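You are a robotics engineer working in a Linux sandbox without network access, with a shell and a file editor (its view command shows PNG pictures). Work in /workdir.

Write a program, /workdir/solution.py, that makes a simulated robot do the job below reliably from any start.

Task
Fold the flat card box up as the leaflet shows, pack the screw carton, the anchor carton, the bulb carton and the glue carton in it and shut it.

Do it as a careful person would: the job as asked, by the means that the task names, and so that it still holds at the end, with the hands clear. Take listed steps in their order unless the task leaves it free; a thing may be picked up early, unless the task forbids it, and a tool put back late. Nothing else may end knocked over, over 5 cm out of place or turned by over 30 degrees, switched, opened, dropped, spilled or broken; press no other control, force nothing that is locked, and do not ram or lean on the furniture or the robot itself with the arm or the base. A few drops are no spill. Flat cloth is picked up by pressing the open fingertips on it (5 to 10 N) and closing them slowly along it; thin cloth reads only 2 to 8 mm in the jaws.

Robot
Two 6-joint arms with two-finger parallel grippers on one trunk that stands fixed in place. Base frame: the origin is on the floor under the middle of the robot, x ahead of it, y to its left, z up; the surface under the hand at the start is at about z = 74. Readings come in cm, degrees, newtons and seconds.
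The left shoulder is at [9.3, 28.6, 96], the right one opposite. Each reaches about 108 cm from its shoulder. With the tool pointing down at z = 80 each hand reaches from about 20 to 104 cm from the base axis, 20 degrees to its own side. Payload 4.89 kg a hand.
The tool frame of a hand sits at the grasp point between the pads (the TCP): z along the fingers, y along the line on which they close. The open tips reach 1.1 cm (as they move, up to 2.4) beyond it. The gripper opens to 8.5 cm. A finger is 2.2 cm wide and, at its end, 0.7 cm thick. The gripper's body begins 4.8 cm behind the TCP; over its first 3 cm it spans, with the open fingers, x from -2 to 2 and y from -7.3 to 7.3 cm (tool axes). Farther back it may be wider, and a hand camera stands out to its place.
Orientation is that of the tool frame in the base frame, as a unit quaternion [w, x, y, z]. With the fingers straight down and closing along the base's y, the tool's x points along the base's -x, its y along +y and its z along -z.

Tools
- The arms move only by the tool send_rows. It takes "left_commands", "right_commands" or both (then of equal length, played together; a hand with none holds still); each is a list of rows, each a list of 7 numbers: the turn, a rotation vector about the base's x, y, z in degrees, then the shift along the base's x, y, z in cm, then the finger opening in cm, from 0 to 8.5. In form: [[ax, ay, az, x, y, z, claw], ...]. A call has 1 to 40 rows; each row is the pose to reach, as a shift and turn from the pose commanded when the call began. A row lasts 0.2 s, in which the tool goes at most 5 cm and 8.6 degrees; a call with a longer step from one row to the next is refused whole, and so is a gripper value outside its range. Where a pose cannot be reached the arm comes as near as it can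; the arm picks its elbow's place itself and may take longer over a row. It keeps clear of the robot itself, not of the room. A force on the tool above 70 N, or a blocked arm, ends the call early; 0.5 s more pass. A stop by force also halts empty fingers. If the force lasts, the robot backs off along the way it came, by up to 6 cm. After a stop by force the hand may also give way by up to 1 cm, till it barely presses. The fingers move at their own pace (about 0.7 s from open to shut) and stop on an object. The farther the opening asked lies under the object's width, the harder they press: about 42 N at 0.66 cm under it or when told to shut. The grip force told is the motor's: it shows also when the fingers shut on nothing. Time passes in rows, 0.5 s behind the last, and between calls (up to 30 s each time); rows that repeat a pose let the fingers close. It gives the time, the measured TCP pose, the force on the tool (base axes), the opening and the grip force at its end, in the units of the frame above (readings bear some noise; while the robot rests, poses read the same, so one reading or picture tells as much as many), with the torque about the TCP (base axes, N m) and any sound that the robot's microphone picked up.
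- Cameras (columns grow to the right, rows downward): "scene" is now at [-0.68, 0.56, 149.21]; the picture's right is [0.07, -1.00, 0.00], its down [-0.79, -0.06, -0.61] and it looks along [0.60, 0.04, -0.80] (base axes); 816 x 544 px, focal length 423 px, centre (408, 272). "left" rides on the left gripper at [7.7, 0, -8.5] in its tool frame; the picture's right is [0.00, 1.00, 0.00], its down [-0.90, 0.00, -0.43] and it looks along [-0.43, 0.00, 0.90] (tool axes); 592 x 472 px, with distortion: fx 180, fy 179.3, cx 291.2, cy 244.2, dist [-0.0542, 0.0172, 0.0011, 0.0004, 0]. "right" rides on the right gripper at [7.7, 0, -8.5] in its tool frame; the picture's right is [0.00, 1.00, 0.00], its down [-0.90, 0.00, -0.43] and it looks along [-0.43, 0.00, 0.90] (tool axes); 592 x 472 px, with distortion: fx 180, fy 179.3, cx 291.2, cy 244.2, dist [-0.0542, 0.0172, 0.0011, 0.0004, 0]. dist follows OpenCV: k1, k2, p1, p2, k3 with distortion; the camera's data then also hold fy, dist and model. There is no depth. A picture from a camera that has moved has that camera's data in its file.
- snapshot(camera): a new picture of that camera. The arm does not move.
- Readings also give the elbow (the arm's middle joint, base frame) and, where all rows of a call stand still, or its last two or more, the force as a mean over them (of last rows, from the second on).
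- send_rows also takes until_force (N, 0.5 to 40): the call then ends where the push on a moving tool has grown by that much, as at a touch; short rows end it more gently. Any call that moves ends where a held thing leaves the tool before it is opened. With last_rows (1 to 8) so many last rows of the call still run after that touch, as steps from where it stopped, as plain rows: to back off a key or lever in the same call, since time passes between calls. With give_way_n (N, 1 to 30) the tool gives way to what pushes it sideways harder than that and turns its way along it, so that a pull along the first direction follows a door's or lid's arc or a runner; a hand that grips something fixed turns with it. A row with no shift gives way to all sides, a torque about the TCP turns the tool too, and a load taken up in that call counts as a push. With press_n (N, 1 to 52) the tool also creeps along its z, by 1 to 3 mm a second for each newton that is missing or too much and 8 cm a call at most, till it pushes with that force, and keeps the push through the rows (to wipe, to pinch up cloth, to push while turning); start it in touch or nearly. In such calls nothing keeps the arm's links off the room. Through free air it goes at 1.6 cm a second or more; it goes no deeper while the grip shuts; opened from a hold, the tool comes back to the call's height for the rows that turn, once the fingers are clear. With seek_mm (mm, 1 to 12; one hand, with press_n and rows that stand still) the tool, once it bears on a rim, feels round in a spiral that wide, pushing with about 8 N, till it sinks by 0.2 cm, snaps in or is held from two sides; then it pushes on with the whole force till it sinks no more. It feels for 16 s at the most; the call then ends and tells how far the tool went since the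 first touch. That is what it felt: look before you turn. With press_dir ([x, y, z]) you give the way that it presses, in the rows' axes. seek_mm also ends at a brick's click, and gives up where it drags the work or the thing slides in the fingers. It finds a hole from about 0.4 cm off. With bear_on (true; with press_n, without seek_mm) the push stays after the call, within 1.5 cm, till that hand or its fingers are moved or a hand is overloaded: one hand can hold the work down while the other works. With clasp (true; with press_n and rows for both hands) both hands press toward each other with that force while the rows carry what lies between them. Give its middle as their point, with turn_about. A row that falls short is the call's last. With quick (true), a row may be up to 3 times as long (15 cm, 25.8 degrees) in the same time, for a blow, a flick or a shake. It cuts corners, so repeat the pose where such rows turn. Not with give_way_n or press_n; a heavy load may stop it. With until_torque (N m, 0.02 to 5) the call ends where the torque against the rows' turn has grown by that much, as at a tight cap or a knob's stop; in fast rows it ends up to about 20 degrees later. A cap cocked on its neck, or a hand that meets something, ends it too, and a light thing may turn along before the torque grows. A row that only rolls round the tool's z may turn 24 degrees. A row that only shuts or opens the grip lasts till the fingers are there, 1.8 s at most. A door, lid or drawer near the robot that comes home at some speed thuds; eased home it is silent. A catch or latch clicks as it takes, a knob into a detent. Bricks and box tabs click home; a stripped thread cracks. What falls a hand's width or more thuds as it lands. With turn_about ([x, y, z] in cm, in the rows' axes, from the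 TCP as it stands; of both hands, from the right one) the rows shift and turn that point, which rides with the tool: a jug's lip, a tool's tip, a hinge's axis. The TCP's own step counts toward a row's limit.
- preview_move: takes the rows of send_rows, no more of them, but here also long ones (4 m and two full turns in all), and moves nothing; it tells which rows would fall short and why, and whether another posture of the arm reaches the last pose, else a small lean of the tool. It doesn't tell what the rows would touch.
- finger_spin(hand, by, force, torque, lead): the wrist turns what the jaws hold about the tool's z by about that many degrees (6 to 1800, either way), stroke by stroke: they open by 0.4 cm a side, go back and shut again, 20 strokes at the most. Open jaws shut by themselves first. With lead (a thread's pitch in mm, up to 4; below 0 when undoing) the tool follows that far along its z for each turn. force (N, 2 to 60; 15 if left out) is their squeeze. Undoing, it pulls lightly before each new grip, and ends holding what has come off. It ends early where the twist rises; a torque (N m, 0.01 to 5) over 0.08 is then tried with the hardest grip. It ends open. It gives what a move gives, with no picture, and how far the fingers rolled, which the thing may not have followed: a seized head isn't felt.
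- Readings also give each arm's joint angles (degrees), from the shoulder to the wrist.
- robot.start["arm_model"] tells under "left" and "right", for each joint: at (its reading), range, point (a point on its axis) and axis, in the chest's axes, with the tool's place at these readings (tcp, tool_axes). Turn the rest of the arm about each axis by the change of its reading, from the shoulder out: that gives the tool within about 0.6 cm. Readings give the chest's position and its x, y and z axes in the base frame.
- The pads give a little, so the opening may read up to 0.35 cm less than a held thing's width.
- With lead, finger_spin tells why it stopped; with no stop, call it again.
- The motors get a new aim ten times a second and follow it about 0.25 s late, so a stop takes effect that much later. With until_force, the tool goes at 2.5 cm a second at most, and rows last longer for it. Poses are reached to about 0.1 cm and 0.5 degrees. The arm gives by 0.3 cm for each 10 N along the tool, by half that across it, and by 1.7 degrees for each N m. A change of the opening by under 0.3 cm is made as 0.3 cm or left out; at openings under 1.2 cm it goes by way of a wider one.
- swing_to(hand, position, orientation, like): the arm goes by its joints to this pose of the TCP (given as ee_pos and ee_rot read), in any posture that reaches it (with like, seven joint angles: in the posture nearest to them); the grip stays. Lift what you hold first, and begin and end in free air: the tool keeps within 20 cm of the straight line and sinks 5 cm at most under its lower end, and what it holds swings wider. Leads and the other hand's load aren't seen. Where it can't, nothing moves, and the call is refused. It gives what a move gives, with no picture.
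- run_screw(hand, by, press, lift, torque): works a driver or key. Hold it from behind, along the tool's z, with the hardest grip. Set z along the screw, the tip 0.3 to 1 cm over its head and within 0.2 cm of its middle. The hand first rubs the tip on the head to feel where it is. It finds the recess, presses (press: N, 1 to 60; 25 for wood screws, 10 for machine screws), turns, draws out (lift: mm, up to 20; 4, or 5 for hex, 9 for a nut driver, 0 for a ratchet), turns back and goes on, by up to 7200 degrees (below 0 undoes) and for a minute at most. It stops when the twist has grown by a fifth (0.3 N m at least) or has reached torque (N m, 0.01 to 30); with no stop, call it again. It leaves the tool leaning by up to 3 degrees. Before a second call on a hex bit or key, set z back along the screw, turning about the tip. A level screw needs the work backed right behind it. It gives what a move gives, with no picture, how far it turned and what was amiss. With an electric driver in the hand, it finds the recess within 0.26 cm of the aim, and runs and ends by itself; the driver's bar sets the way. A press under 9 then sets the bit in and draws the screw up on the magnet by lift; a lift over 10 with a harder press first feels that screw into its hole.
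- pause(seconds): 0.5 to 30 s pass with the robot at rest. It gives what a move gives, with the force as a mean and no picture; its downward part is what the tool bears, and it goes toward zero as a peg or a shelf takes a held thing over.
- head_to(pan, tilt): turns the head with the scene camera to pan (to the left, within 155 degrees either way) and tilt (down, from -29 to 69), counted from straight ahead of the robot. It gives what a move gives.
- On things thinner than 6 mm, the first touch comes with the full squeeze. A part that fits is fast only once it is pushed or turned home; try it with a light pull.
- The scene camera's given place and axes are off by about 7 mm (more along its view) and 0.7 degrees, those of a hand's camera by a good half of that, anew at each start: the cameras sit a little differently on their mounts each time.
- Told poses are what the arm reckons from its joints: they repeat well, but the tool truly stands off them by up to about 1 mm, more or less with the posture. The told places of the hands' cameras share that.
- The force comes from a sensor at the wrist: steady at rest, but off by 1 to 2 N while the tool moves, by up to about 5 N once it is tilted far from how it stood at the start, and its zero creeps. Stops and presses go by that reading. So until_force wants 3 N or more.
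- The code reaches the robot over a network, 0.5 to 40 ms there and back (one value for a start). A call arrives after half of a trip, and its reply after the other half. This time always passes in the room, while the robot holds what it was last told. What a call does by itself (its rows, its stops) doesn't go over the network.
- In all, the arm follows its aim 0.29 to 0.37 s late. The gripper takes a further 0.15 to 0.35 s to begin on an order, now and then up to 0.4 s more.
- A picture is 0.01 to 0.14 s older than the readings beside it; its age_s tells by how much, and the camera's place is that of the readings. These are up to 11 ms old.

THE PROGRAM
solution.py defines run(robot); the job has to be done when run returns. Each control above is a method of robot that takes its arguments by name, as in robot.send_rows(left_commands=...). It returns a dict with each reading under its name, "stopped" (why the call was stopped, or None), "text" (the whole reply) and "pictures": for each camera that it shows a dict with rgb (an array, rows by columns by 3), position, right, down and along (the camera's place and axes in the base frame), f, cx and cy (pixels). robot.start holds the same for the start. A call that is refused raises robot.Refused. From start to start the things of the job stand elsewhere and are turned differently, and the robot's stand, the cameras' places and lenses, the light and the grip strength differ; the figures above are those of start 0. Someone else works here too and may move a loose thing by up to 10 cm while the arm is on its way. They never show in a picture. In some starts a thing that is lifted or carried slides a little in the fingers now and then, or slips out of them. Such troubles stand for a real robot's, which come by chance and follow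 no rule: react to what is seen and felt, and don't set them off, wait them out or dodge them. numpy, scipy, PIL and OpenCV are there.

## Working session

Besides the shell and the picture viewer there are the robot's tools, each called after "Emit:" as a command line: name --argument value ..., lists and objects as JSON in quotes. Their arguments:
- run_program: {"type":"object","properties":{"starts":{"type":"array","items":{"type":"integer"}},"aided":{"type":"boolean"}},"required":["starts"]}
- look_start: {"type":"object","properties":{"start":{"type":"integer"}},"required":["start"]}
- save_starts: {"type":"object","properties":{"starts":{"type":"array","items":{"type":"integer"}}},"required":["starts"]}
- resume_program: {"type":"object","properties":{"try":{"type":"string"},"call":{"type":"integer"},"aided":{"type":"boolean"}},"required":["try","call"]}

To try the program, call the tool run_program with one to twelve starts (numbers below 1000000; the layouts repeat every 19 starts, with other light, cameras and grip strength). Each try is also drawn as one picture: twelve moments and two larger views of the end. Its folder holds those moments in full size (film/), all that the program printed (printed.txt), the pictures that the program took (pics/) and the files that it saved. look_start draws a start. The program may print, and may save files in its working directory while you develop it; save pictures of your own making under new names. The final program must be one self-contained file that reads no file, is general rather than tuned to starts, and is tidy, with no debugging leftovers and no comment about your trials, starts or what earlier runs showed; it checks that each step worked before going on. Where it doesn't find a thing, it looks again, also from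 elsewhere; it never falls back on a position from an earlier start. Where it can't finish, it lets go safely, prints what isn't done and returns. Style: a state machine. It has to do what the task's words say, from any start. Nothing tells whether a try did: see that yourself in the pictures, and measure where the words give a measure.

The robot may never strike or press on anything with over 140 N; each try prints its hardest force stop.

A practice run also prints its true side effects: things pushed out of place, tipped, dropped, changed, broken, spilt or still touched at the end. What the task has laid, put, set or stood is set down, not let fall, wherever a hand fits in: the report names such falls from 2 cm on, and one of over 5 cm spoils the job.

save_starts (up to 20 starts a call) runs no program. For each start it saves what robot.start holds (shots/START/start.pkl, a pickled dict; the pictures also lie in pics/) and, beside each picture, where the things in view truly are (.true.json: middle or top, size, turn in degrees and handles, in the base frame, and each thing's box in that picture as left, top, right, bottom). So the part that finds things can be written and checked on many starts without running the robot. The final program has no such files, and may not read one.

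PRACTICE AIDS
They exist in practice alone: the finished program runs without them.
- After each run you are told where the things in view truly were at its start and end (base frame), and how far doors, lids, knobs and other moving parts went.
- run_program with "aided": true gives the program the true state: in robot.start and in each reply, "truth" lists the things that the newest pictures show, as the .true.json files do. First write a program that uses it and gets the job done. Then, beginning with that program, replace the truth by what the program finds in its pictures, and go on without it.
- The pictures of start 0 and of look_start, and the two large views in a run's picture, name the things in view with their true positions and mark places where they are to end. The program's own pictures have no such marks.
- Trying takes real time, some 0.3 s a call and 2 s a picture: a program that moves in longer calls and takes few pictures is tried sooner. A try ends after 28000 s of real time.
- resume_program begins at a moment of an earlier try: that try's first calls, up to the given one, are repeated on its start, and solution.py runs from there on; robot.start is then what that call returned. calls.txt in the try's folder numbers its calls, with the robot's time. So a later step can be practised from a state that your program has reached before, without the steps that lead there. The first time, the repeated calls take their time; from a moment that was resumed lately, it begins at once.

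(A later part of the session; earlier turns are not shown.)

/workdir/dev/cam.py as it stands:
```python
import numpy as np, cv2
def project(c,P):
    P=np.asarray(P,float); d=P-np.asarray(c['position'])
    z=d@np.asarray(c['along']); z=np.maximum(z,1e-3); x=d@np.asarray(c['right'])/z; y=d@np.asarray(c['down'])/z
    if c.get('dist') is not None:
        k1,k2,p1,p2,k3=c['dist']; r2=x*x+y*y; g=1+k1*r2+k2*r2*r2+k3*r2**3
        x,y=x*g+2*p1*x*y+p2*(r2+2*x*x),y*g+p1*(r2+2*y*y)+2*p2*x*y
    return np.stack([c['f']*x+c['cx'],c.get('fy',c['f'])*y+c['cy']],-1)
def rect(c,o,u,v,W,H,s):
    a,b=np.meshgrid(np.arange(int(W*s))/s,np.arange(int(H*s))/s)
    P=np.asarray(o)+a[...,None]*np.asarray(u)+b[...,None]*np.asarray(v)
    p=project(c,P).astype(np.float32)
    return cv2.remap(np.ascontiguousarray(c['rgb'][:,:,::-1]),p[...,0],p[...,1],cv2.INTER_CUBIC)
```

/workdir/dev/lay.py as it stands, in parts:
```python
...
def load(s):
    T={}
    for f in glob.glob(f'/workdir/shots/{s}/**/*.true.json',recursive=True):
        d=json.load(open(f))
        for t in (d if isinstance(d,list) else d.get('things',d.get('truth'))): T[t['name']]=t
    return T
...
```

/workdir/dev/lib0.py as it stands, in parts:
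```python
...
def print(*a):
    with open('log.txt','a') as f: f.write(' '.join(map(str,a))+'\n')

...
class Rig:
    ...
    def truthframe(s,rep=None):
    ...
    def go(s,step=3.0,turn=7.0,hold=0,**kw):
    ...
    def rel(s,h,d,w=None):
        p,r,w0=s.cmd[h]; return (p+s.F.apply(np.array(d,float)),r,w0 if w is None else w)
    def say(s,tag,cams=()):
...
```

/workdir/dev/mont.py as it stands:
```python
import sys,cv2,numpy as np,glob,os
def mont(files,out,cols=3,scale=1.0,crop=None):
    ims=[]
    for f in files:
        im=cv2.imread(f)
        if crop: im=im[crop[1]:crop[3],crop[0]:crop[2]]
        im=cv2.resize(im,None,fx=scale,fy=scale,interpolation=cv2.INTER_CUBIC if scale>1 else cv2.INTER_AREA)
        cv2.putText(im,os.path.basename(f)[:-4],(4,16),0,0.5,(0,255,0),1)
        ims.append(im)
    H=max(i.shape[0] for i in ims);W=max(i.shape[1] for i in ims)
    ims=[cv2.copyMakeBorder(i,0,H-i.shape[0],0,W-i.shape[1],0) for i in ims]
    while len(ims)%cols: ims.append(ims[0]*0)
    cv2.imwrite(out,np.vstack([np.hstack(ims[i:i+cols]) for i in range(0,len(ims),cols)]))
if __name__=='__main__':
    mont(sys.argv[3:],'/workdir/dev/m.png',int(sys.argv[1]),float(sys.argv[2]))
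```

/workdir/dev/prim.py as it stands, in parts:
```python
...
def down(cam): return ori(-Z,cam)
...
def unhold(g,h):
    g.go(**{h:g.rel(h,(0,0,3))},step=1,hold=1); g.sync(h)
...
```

View /workdir/dev/m2.png

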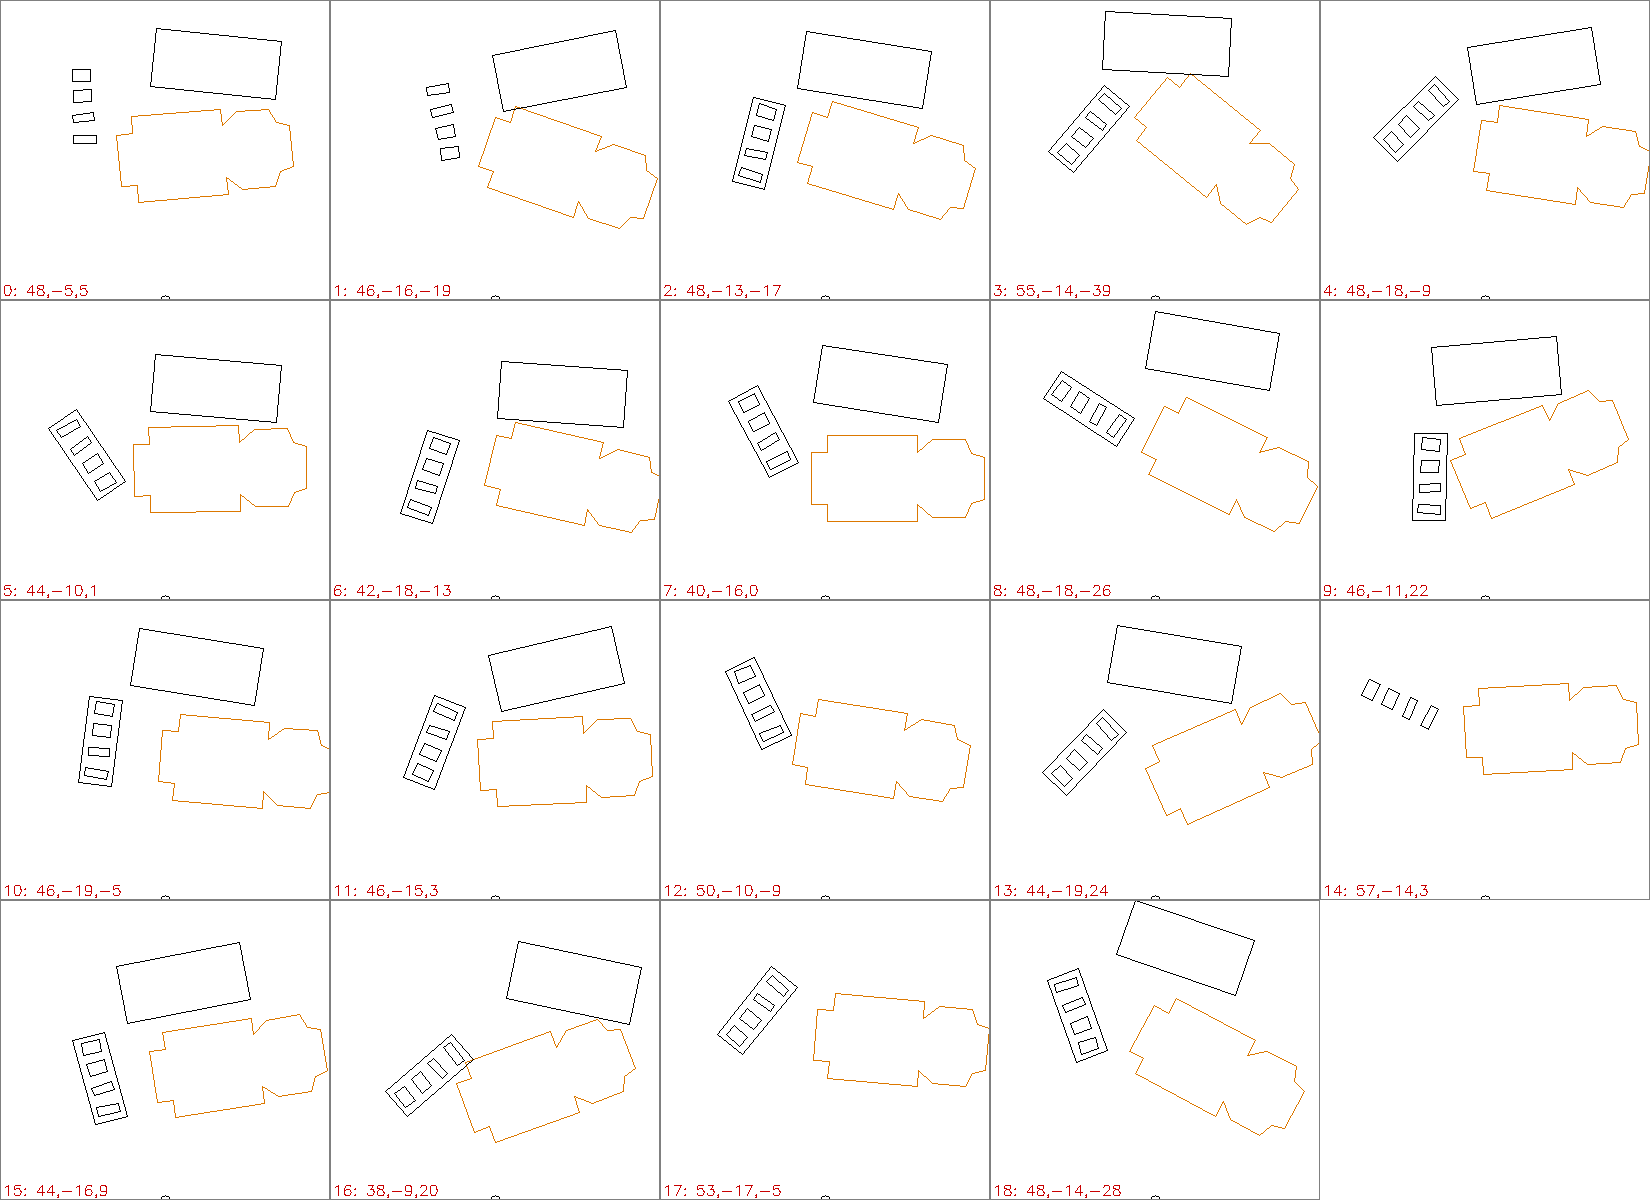

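View /workdir/dev/all.png

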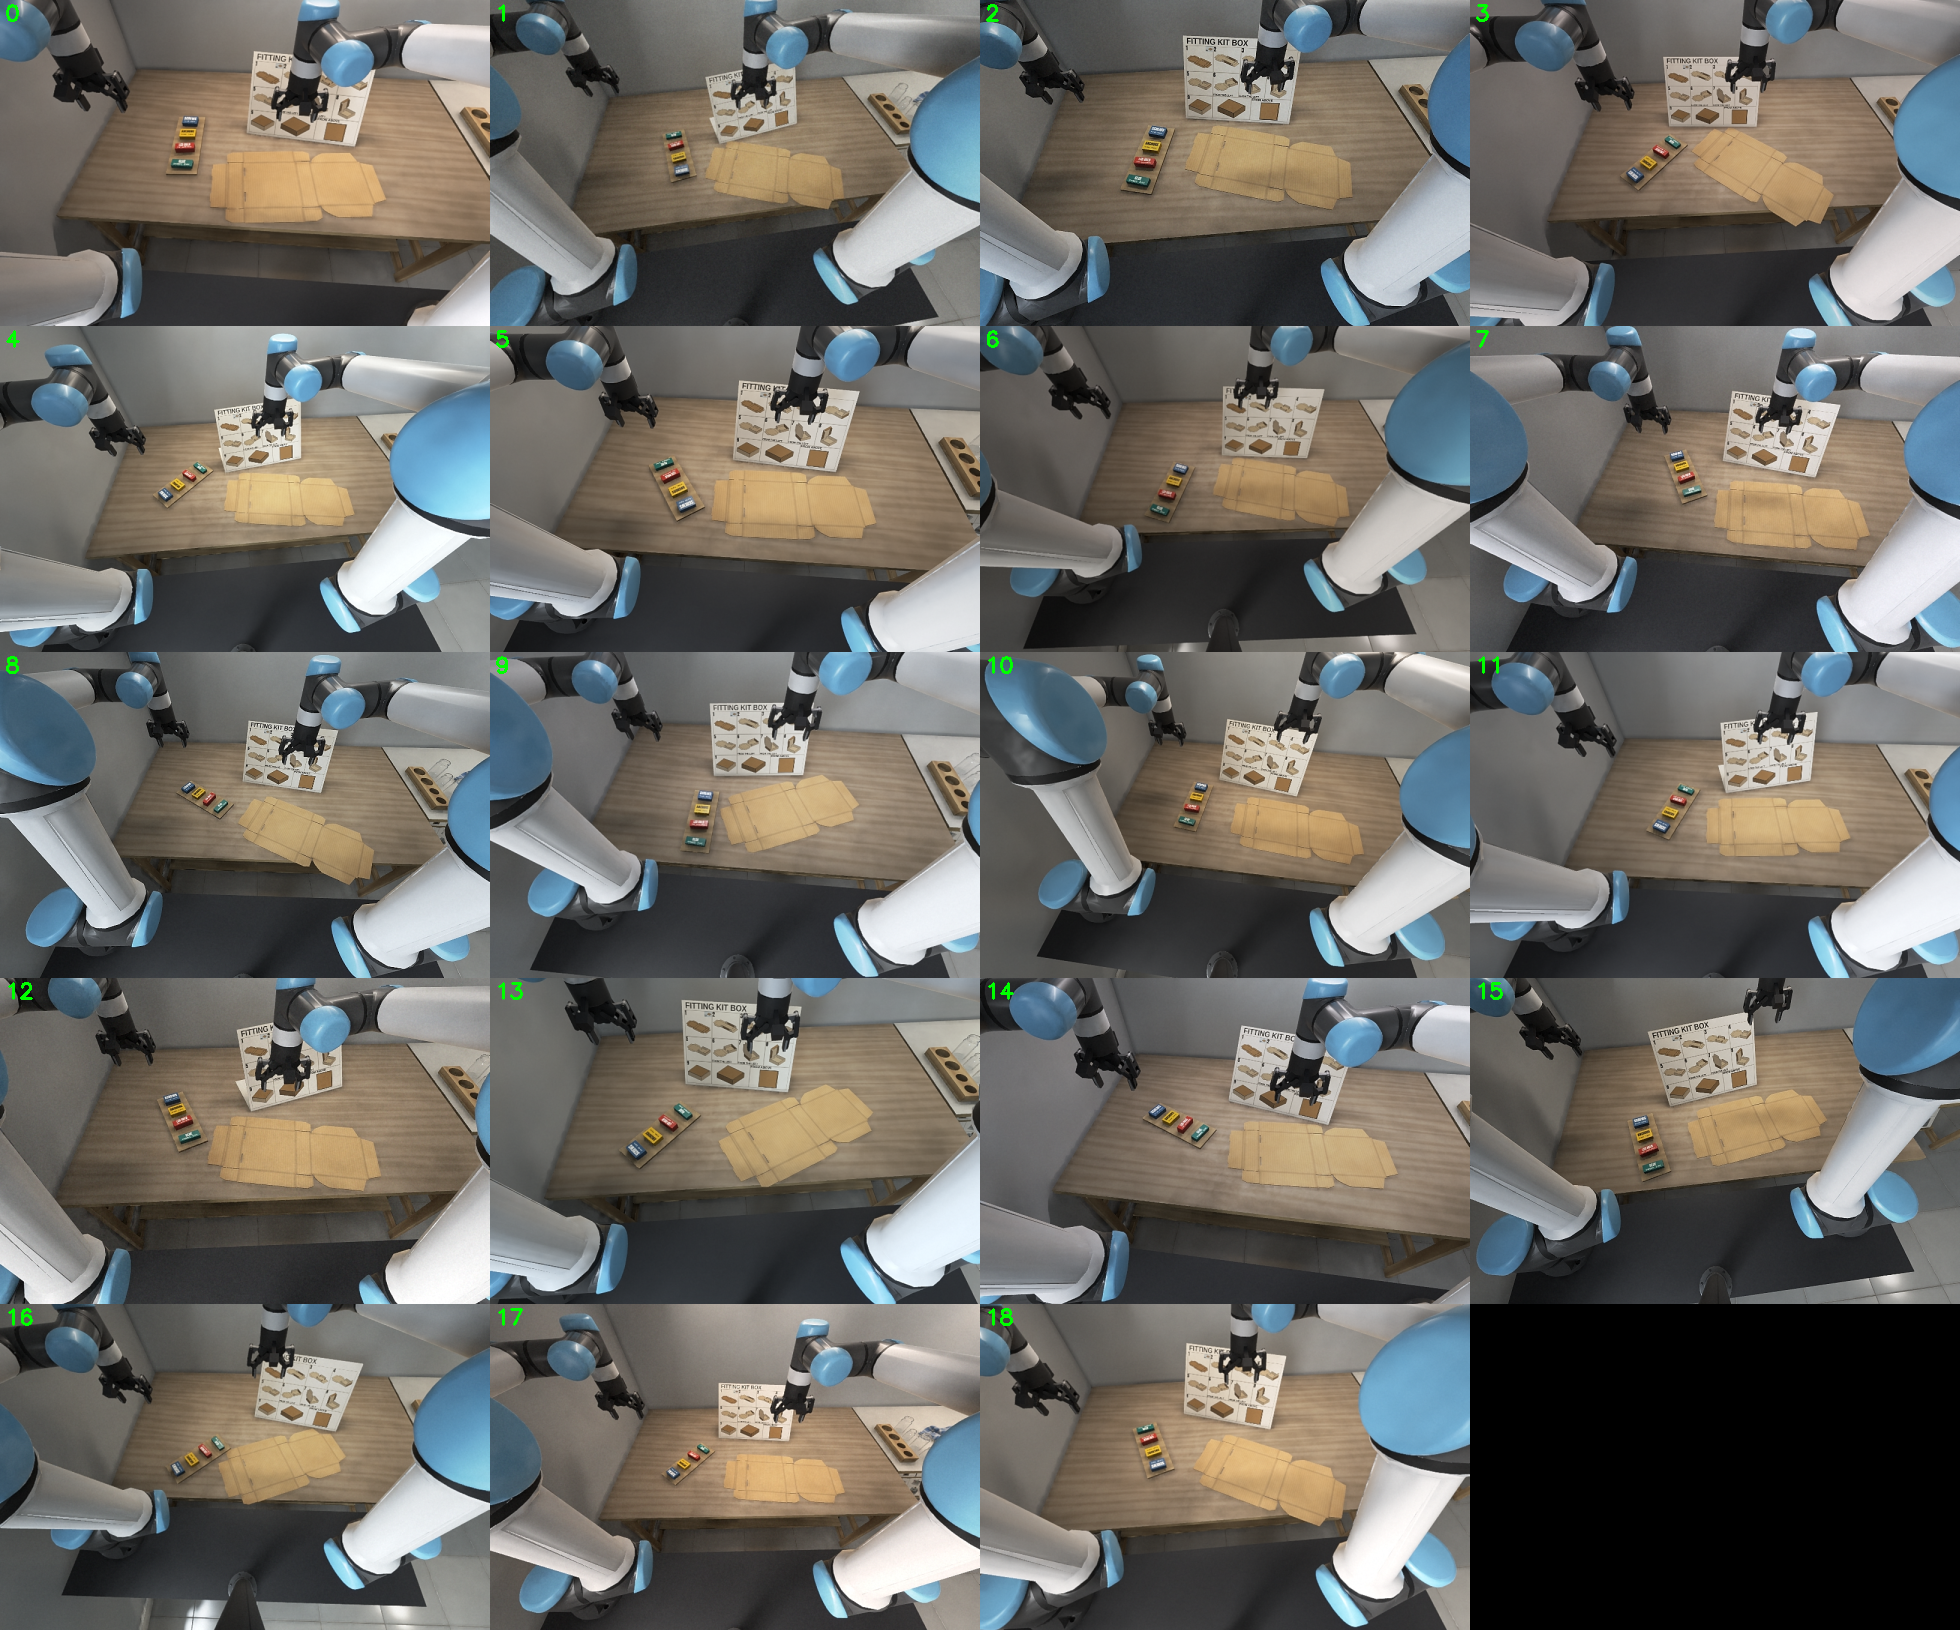

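```bash
cd /workdir/dev; ls ../runs/003_start0/pics ../pics | head -60; python mont.py 4 0.7 ../runs/002_start0/pics/*right.png
```

```text
../pics:

../runs/003_start0/pics:
000_left.json
000_left.png
000_right.json
000_right.png
000_scene.json
000_scene.png
002_right.json
002_right.png
004_right.json
004_right.png
006_right.json
006_right.png
009_right.json
009_right.png
011_right.json
011_right.png
013_right.json
013_right.png
020_left.json
020_left.png
024_left.json
024_left.png
027_left.json
027_left.png
031_left.json
031_left.png
034_left.json
034_left.png
037_left.json
037_left.png
041_left.json
041_left.png
044_left.json
044_left.png
048_left.json
048_left.png
051_left.json
051_left.png
052_scene.json
052_scene.png
```

View /workdir/dev/m.png

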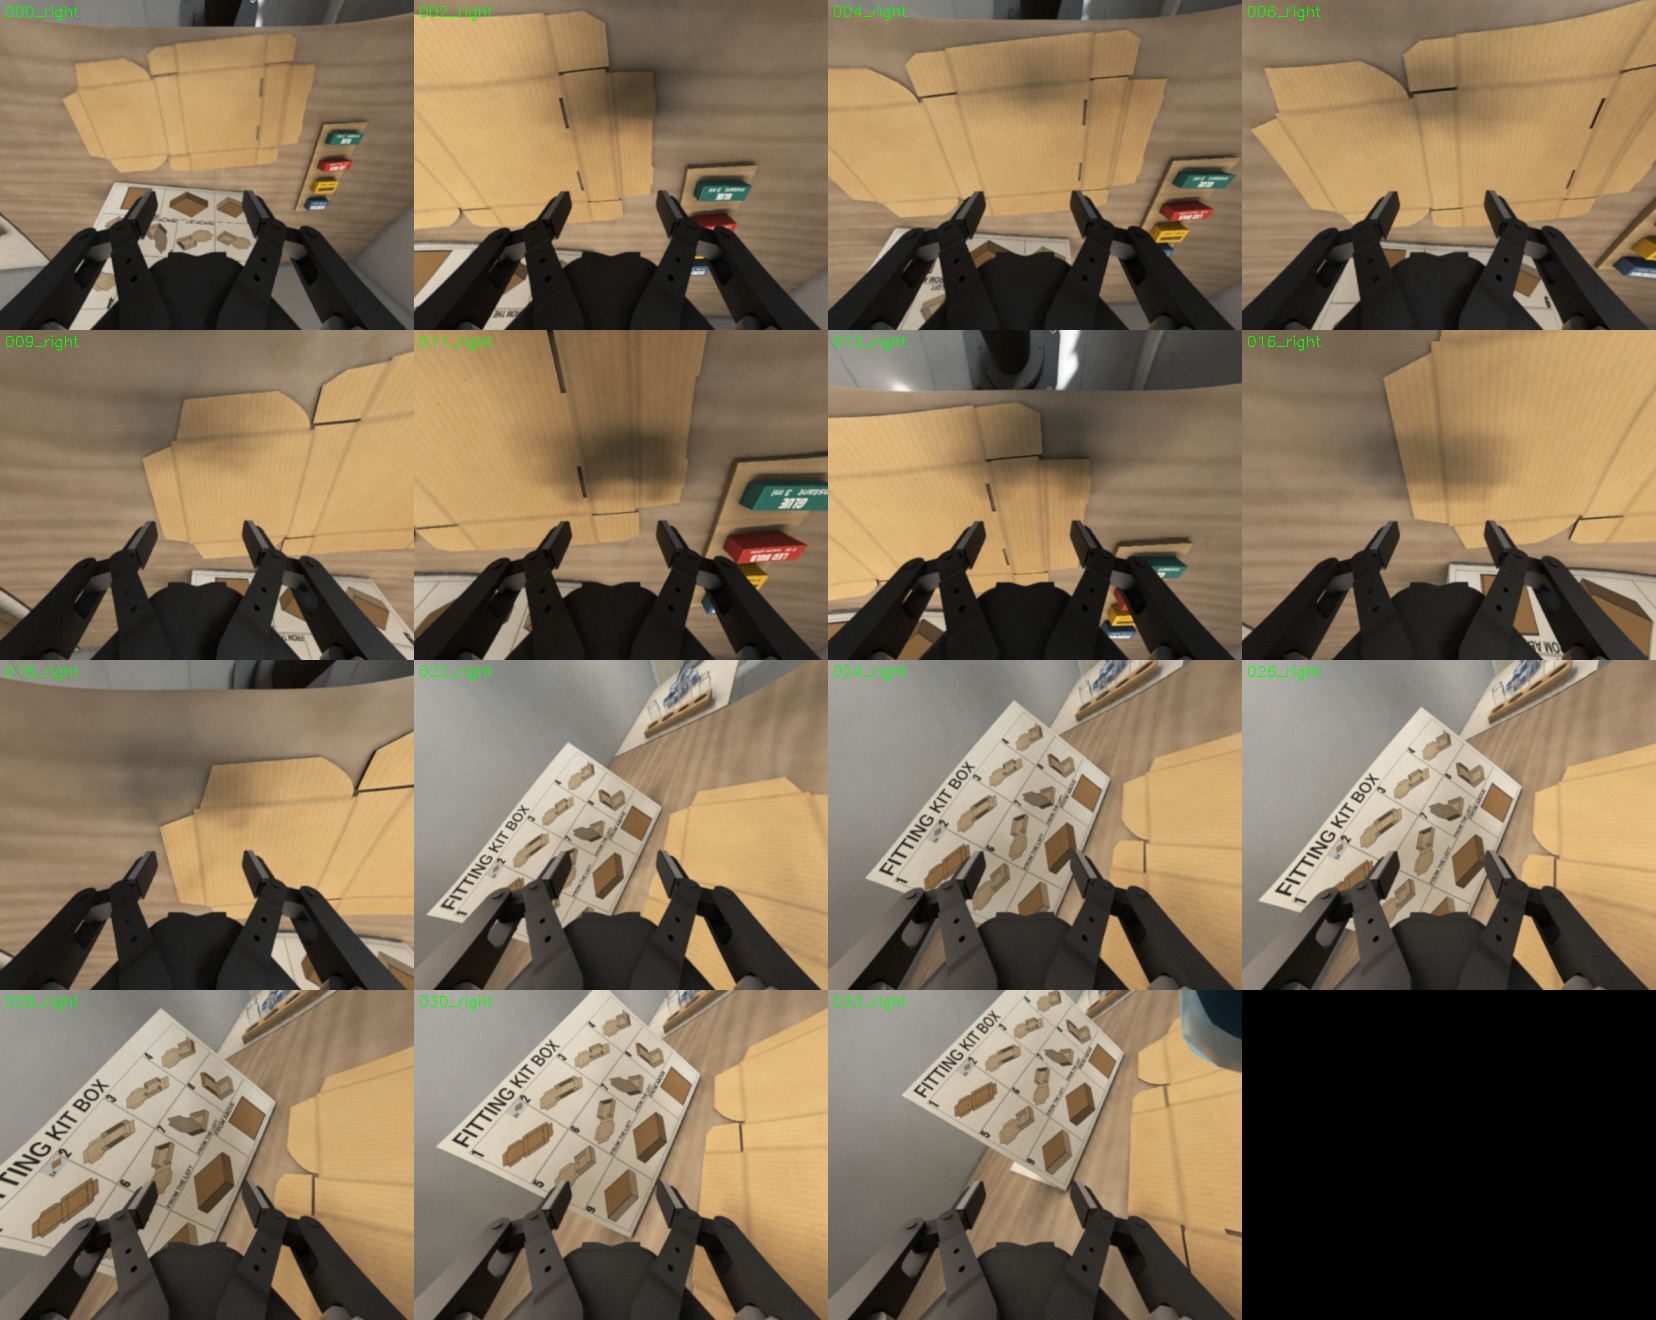

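```bash
cd /workdir/dev; python - <<'E'
import pickle,cv2,numpy as np
from cam import *
P=pickle.load(open('../runs/002_start0/pics.pkl','rb'))
print(len(P))
a=np.radians(-6); f=np.array([np.cos(a),np.sin(a),0]); l=np.array([-f[1],f[0],0])
foot=np.array([78.6,-17.1,74])-f*9.65
up=f*np.sin(np.radians(28))+np.array([0,0,np.cos(np.radians(28))])
ims=[rect(P[i],foot+l*22+up*31,-l,-up,44,32,20) for i in (-3,-2)]
cv2.imwrite('m.png',np.hstack(ims))
E
```

```text
15
```

View /workdir/dev/m.png

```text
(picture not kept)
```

```bash
cd /workdir; cat > dev/e1.py <<'E'
def run(robot):
    g=Rig(robot); g.truthframe()
    r=down(-X)
    g.go(right=g.P((0,-8,8),r,7)); g.say('above',['right'])
    for f,w in ((6,7),(15,7),(15,0),(35,0)):
        g.go(right=[g.P((0,-8,3),r,w),g.P((0,-8,0.5),r,w)],hold=2)
        g.go(right=g.rel('right',(0,0,0)),hold=8,press_n=f); g.say(f'press {f} {w}',['right'])
        g.go(right=g.rel('right',(-2,0,0)),step=0.3,hold=2,press_n=f); g.say('drag u',['right'])
        g.go(right=g.rel('right',(2,-2,0)),step=0.3,hold=2,press_n=f); g.say('drag uv',['right'])
        unhold(g,'right'); g.truthframe(g.last)
E
cat dev/lib0.py dev/prim.py dev/e1.py > solution.py; cd dev; python - <<'E'
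from lay import *
import pickle
for s in range(19):
    T=load(s); S=pickle.load(open(f'../shots/{s}/start.pkl','rb'))
    print(s,T['flat card box']['foot_top_z'],T['flat card box']['size'],[T[k+' carton']['size'] for k in ('screw','anchor','bulb','glue')] if s<3 else '',S['left_ee_pos'],S['right_ee_pos'],S['pictures']['scene']['f'],S['head pan, tilt'])
print(S.keys())
E
```

```text
0 [74.0, 74.3] [18.3, 19.3, 0.3] [[6.0, 4.0, 2.0], [6.0, 4.0, 2.0], [7.0, 2.6, 2.6], [7.5, 2.8, 1.8]] [46.36, 38.17, 107.24] [55.16, -10.01, 98.55] 423.1 [4.1, 52.7]
1 [74.0, 74.3] [18.3, 19.3, 0.3] [[6.0, 4.0, 2.0], [6.0, 4.0, 2.0], [7.0, 2.6, 2.6], [7.5, 2.8, 1.8]] [68.46, 37.6, 103.59] [54.02, -14.94, 103.35] 334.4 [-8.7, 55.2]
2 [74.0, 74.3] [18.3, 19.3, 0.3] [[6.0, 4.0, 2.0], [6.0, 4.0, 2.0], [7.0, 2.6, 2.6], [7.5, 2.8, 1.8]] [59.29, 42.19, 97.35] [56.65, -17.81, 99.35] 407.3 [-5.4, 57.0]
3 [74.0, 74.3] [18.3, 19.3, 0.3]  [54.86, 27.89, 104.97] [59.36, -14.02, 106.46] 362.8 [-2.6, 53.9]
4 [74.0, 74.3] [18.3, 19.3, 0.3]  [51.35, 34.03, 104.09] [57.59, -16.2, 103.39] 325.8 [-5.1, 54.1]
5 [74.0, 74.3] [18.3, 19.3, 0.3]  [51.8, 32.73, 101.35] [54.35, -13.7, 103.48] 388.2 [4.0, 56.8]
6 [74.0, 74.3] [18.3, 19.3, 0.3]  [51.47, 41.1, 105.88] [58.75, -12.57, 103.41] 317.0 [-0.9, 59.3]
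7 [74.0, 74.3] [18.3, 19.3, 0.3]  [55.36, 28.53, 99.65] [60.3, -14.7, 98.35] 353.1 [4.9, 55.9]
8 [74.0, 74.3] [18.3, 19.3, 0.3]  [67.41, 30.66, 103.03] [56.9, -17.47, 104.3] 321.9 [1.7, 53.3]
9 [74.0, 74.3] [18.3, 19.3, 0.3]  [56.76, 37.21, 101.3] [54.82, -11.69, 106.07] 353.7 [4.2, 58.5]
10 [74.0, 74.3] [18.3, 19.3, 0.3]  [67.16, 31.99, 98.9] [62.27, -17.05, 108.12] 313.0 [6.7, 56.5]
11 [74.0, 74.3] [18.3, 19.3, 0.3]  [49.92, 38.99, 106.41] [57.86, -16.72, 106.77] 345.6 [2.6, 55.2]
12 [74.0, 74.3] [18.3, 19.3, 0.3]  [64.17, 30.3, 102.06] [54.65, -12.55, 99.04] 423.7 [-2.2, 53.6]
13 [74.0, 74.3] [18.3, 19.3, 0.3]  [56.6, 28.13, 107.6] [54.63, -12.45, 104.25] 405.2 [-4.4, 58.0]
14 [74.0, 74.3] [18.3, 19.3, 0.3]  [49.5, 36.32, 106.01] [54.85, -11.46, 100.72] 416.5 [7.4, 51.1]
15 [74.0, 74.3] [18.3, 19.3, 0.3]  [62.09, 41.74, 102.5] [66.2, -25.54, 106.1] 346.7 [-7.1, 60.8]
16 [74.0, 74.3] [18.3, 19.3, 0.3]  [48.69, 39.64, 101.24] [55.58, -6.93, 107.24] 307.0 [1.6, 61.8]
17 [74.0, 74.3] [18.3, 19.3, 0.3]  [58.11, 38.74, 107.68] [56.06, -21.79, 106.8] 304.8 [-1.0, 51.8]
18 [74.0, 74.3] [18.3, 19.3, 0.3]  [53.92, 44.52, 103.46] [62.19, -11.16, 104.91] 370.8 [-4.5, 55.5]
dict_keys(['stopped', 'text', 'clock', 'left_ee_pos', 'left_ee_rot', 'left_ft_force', 'left_moment', 'left_width', 'left_grip_force', 'left_joint angles', 'left_elbow', 'right_ee_pos', 'right_ee_rot', 'right_ft_force', 'right_moment', 'right_width', 'right_grip_force', 'right_joint angles', 'right_elbow', 'chest position', 'chest axes', 'head pan, tilt', 'pictures', 'arm_model'])
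```

Emit:
run_program --starts '[0]' --aided true

```text
start 0: the program ran to its end; ended at 46 s after 35 calls; force stops 0; side effects: none; picture: runs/034_start0/film.png
truly, at the start (base frame, cm): flat card box middle [48.1, -4.9, 74.1], turned -175.0 degrees; screw carton middle [75.0, 27.9, 75.9], turned -90.0 degrees; flat card box inside top [48.2, -5.1, 74.3], turned -175.0 degrees; anchor carton middle [67.9, 27.5, 75.9], turned -87.0 degrees; bulb carton middle [60.7, 27.1, 76.2], turned -84.0 degrees; glue carton middle [53.5, 26.7, 75.8], turned -90.0 degrees; flat card box left side middle [59.8, -4.0, 74.1], turned to 0.0 degrees (shut 90.0, open 0.0); flat card box left back ear middle [60.8, -16.1, 74.1], turned to 0.0 degrees (shut 90.0, open 0.0); flat card box back wall middle [49.2, -17.1, 74.1], turned to -0.0 degrees (shut 90.0, open 0.0); box leaflet middle [78.6, -17.1, 87.3], turned -96.0 degrees; flat card box left front ear middle [58.8, 8.2, 74.1], turned to -0.0 degrees (shut 90.0, open 0.0); flat card box front wall middle [47.1, 7.2, 74.1], turned to -0.0 degrees (shut 90.0, open 0.0); flat card box left lid wing middle [60.8, -28.3, 74.1], turned to 0.0 degrees (shut 90.0, open 0.0); flat card box right side middle [36.5, -5.9, 74.1], turned to 0.0 degrees (shut 90.0, open 0.0); flat card box right back ear middle [37.5, -18.0, 74.1], turned to 0.0 degrees (shut 90.0, open 0.0); flat card box lid middle [50.1, -28.8, 74.1], turned to 0.0 degrees (shut 90.0, open 0.0)
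truly, at the end (base frame, cm): flat card box middle [49.4, -10.9, 74.2], turned -175.0 degrees; screw carton middle [75.0, 27.9, 75.9], turned -90.0 degrees; flat card box inside top [49.4, -11.0, 74.3], turned -175.0 degrees; anchor carton middle [67.9, 27.5, 75.9], turned -87.0 degrees; bulb carton middle [60.7, 27.1, 76.2], turned -84.0 degrees; glue carton middle [53.5, 26.7, 75.8], turned -90.0 degrees; flat card box back wall middle [50.4, -23.0, 74.1], turned to -0.0 degrees (shut 90.0, open 0.0); flat card box right back ear middle [38.7, -24.0, 74.2], turned to 0.1 degrees (shut 90.0, open 0.0); flat card box left back ear middle [62.0, -22.0, 74.2], turned to 0.0 degrees (shut 90.0, open 0.0); flat card box right side middle [37.7, -11.8, 74.2], turned to 0.1 degrees (shut 90.0, open 0.0); flat card box left side middle [61.0, -9.9, 74.2], turned to 0.1 degrees (shut 90.0, open 0.0); flat card box lid middle [51.3, -34.7, 74.1], turned to 0.0 degrees (shut 90.0, open 0.0); flat card box right lid wing middle [40.7, -35.9, 74.2], turned to 0.0 degrees (shut 90.0, open 0.0); flat card box left lid wing middle [62.0, -34.2, 74.2], turned to 0.0 degrees (shut 90.0, open 0.0); flat card box front wall middle [48.4, 1.3, 74.2], turned to 0.2 degrees (shut 90.0, open 0.0); flat card box wall top middle [48.1, 4.2, 74.2], turned to 0.0 degrees (shut 90.0, open 0.0)
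truly, parts that move: flat card box left side turns from 90 (shut) to 0 (open) degrees: 0 at the start, 0 to 0.1 on the way, 0.1 at the end; flat card box left back ear turns from 90 (shut) to 0 (open) degrees: 0 at the start, 0 to 0 on the way, 0 at the end; flat card box back wall turns from 90 (shut) to 0 (open) degrees: -0 at the start, -0 to -0 on the way, -0 at the end; flat card box left front ear turns from 90 (shut) to 0 (open) degrees: -0 at the start, -0 to -0 on the way, -0 at the end; flat card box front wall turns from 90 (shut) to 0 (open) degrees: -0 at the start, -0 to 0.2 on the way, 0.2 at the end; flat card box left lid wing turns from 90 (shut) to 0 (open) degrees: 0 at the start, 0 to 0 on the way, 0 at the end; flat card box right side turns from 90 (shut) to 0 (open) degrees: 0 at the start, 0 to 0.1 on the way, 0.1 at the end; flat card box right back ear turns from 90 (shut) to 0 (open) degrees: 0 at the start, 0 to 0.1 on the way, 0.1 at the end
```

```bash
/workdir/dev/L
```

```text
/workdir/runs/034_start0
07:31:36
frame [48.12 -4.94 74.  ] 4.71
above #2 t=2 L(1.79,43.10,32.18)F(0.1,-0.1,-0.1) R(-0.04,-8.01,7.99)F(-0.2,-0.2,0.0)  box[-0.   0.   0.1] y-175 t0
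press 6 7 #5 t=6 L(1.78,43.11,32.19)F(-0.1,0.0,0.0) R(-0.00,-7.97,0.30)F(-1.5,-0.8,5.9)  box[-0.   0.   0.1] y-175 t0
drag u #7 t=8 L(1.78,43.11,32.18)F(0.0,0.1,0.1) R(-1.91,-7.94,0.29)F(0.3,-1.4,6.8)  box[-1.6 -0.   0.1] y-175 t0
drag uv #9 t=12 L(1.78,43.11,32.19)F(0.1,-0.1,0.0) R(-0.04,-9.89,0.29)F(-2.9,1.2,5.3)  box[ 0.1 -1.4  0.1] y-175 t0
frame [48.3  -6.28 74.  ] 4.74
press 15 7 #13 t=17 L(1.71,44.46,32.20)F(0.5,-0.0,0.0) R(-0.00,-8.00,0.27)F(-4.3,-1.2,16.1)  box[-0.  -0.   0.1] y-175 t0
drag u #15 t=19 L(1.73,44.46,32.18)F(0.4,0.2,-0.2) R(-1.58,-7.92,0.26)F(6.1,-1.1,13.9)  box[-1.4 -0.   0.1] y-175 t0
   ! 20.7 ['stopped in row 5 (right hand): the held thing left the tool; the commanded pose is now the measured one']
drag uv #18 t=23 L(1.71,44.47,32.19)F(0.3,0.1,0.1) R(0.33,-9.77,0.24)F(-4.8,3.6,13.6)  box[ 0.4 -1.5  0.1] y-175 t0
frame [48.84 -7.72 74.  ] 4.57
press 15 0 #22 t=29 L(1.16,45.94,32.20)F(-0.1,0.0,0.0) R(0.03,-7.95,0.29)F(-4.4,-1.6,15.9)  box[0.1 0.  0.1] y-175 t0
drag u #24 t=31 L(1.18,45.94,32.18)F(0.2,-0.0,-0.1) R(-1.64,-7.90,0.29)F(5.7,1.8,15.1)  box[-1.3  0.   0.1] y-175 t0
drag uv #26 t=34 L(1.16,45.95,32.19)F(-0.0,-0.1,0.0) R(-0.05,-9.84,0.29)F(-5.0,3.7,13.2)  box[ 0.1 -1.5  0.1] y-175 t0
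frame [49.06 -9.18 74.  ] 4.57
press 35 0 #30 t=40 L(1.00,47.42,32.18)F(0.3,-0.0,-0.6) R(0.03,-7.97,0.27)F(-7.6,-2.3,34.3)  box[ 0.  -0.   0.1] y-175 t0
drag u #32 t=42 L(1.05,47.42,32.15)F(0.3,0.1,-0.5) R(-1.06,-7.94,0.27)F(13.9,-0.3,34.6)  box[-1.   0.1  0.1] y-175 t0
drag uv #34 t=45 L(0.99,47.44,32.17)F(0.2,-0.0,-0.7) R(-0.01,-9.59,0.26)F(-10.6,9.7,34.2)  box[ 0.  -1.4  0.1] y-175 t0
frame [ 49.2  -10.62  74.  ] 4.74
```

```bash
cd /workdir/dev; python - <<'E'
import pickle,cv2,numpy as np
from cam import *
from lay import *
P=pickle.load(open('../runs/002_start0/pics.pkl','rb'))
a=np.radians(4.71); U=np.array([np.cos(a),np.sin(a),0]); V=np.array([-U[1],U[0],0]); o=np.array([48.12,-4.94,74.3])
def R(i,u1,v1,W,H,s=36):
    im=rect(P[i],o+U*u1+V*v1,-V,-U,W,H,s)
    for k in range(0,W+1): cv2.line(im,(k*s,0),(k*s,6),(0,0,255)); k%2 or cv2.putText(im,str(v1-k),(k*s-8,20),0,0.4,(0,0,255))
    for k in range(0,H+1): cv2.line(im,(0,k*s),(6,k*s),(0,0,255)); k%2 or cv2.putText(im,str(u1-k),(8,k*s+4),0,0.4,(0,0,255))
    return im
cv2.imwrite('m.png',np.hstack([R(5,2,23,18,19),R(7,2,-7,33,19)]))
for s in (2,3,4,5,6,7):
    T=load(s); b=[t for k,t in T.items() if 'board' in k][0]; a=np.radians(b['yaw']); M=np.array([[np.cos(a),np.sin(a)],[-np.sin(a),np.cos(a)]])
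    print(b['name'],b['size'],[((M@(np.array(T[k+' carton']['centre'])-b['centre'])[:2]).round(1).tolist(),T[k+' carton']['yaw']-b['yaw']) for k in ('screw','anchor','bulb','glue')])
S=pickle.load(open(f'../shots/0/start.pkl','rb')); print(S['arm_model'])
print(set(k for s in range(19) for k in load(s)))
E
```

```text
goods board [11.0, 29.0, 0.9] [([0.0, 10.7], -3.0), ([0.1, 3.5], 0.0), ([-0.0, -3.6], 3.0), ([0.0, -10.8], -3.0)]
goods board [11.0, 29.0, 0.9] [([-0.0, 10.8], -3.0), ([-0.0, 3.6], 0.0), ([-0.0, -3.5], 3.0), ([0.0, -10.8], -3.0)]
goods board [11.0, 29.0, 0.9] [([-0.1, 10.8], -3.0), ([-0.1, 3.6], 0.0), ([0.1, -3.6], 3.0), ([0.1, -10.8], -3.0)]
goods board [11.0, 29.0, 0.9] [([-0.1, 10.8], -3.0), ([-0.0, 3.5], 0.0), ([-0.0, -3.6], 3.0), ([0.1, -10.8], -3.0)]
goods board [11.0, 29.0, 0.9] [([0.1, 10.8], -3.0), ([-0.0, 3.6], 0.0), ([0.0, -3.6], 3.0), ([-0.1, -10.8], -3.0)]
goods board [11.0, 29.0, 0.9] [([0.2, 10.8], -3.0), ([0.1, 3.6], 0.0), ([-0.0, -3.6], 3.0), ([-0.1, -10.8], -3.0)]
{'left': {'at': [-13.89, -14.3, 0.0, 112.73, 98.38, 89.97, -13.89], 'range': [[-170.0, 170.0], [-95.0, 112.0], [0.0, 0.0], [2.0, 164.0], [-66.0, 273.0], [-170.0, 170.0], [-175.0, 175.0]], 'point': [[6.0, 42.0, 0.0], [9.31, 28.6, 0.0], [9.31, 28.6, 0.0], [-4.02, 38.8, 41.18], [33.62, 48.11, 35.43], [36.67, 35.78, 35.43], [46.37, 38.17, 25.43]], 'axis': [[0.0, 0.0, -1.0], [-0.2401, 0.9708, 0.0], [0.0, 0.0, 0.0], [-0.2401, 0.9708, 0.0], [0.2401, -0.9708, 0.0], [0.9708, 0.2401, -0.0009], [0.0007, 0.0006, 1.0]], 'slides': [False, False, False, False, False, False, False], 'tcp': [46.36, 38.17, 11.22], 'tool_axes': [[-1.0, 0.0, 0.0007], [0.0, 1.0, -0.0006], [-0.0007, -0.0006, -1.0]]}, 'right': {'at': [19.86, 14.51, 0.0, 97.03, 111.54, 90.0, 19.87], 'range': [[-170.0, 170.0], [-95.0, 112.0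], [0.0, 0.0], [2.0, 164.0], [-66.0, 273.0], [-170.0, 170.0], [-175.0, 175.0]], 'point': [[6.0, -42.0, 0.0], [1.31, -29.02, 0.0], [1.31, -29.02, 0.0], [15.78, -37.72, 41.14], [50.07, -25.34, 26.75], [45.76, -13.39, 26.75], [55.16, -10.0, 16.75]], 'axis': [[0.0, 0.0, 1.0], [-0.3397, 0.9405, 0.0], [0.0, 0.0, 0.0], [-0.3397, 0.9405, 0.0], [0.3397, -0.9405, 0.0], [-0.9405, -0.3397, 0.0001], [-0.0001, -0.0001, -1.0]], 'slides': [False, False, False, False, False, False, False], 'tcp': [55.16, -10.0, 2.54], 'tool_axes': [[-1.0, 0.0001, 0.0001], [0.0001, 1.0, -0.0001], [-0.0001, -0.0001, -1.0]]}}
{'flat card box right back ear', 'flat card box left side', 'box leaflet', 'flat card box back wall', 'flat card box left back ear', 'bulb carton', 'flat card box inside', 'flat card box right side', 'flat card box right front ear', 'flat card box inner wall', 'flat card box left lid wing', 'anchor carton', 'flat card box front wall', 'flat card box lid flap', 'flat card box wall top', 'screw carton', 'goods board', 'flat card box', 'flat card box lid', 'flat card box left front ear', 'glue carton'}
```

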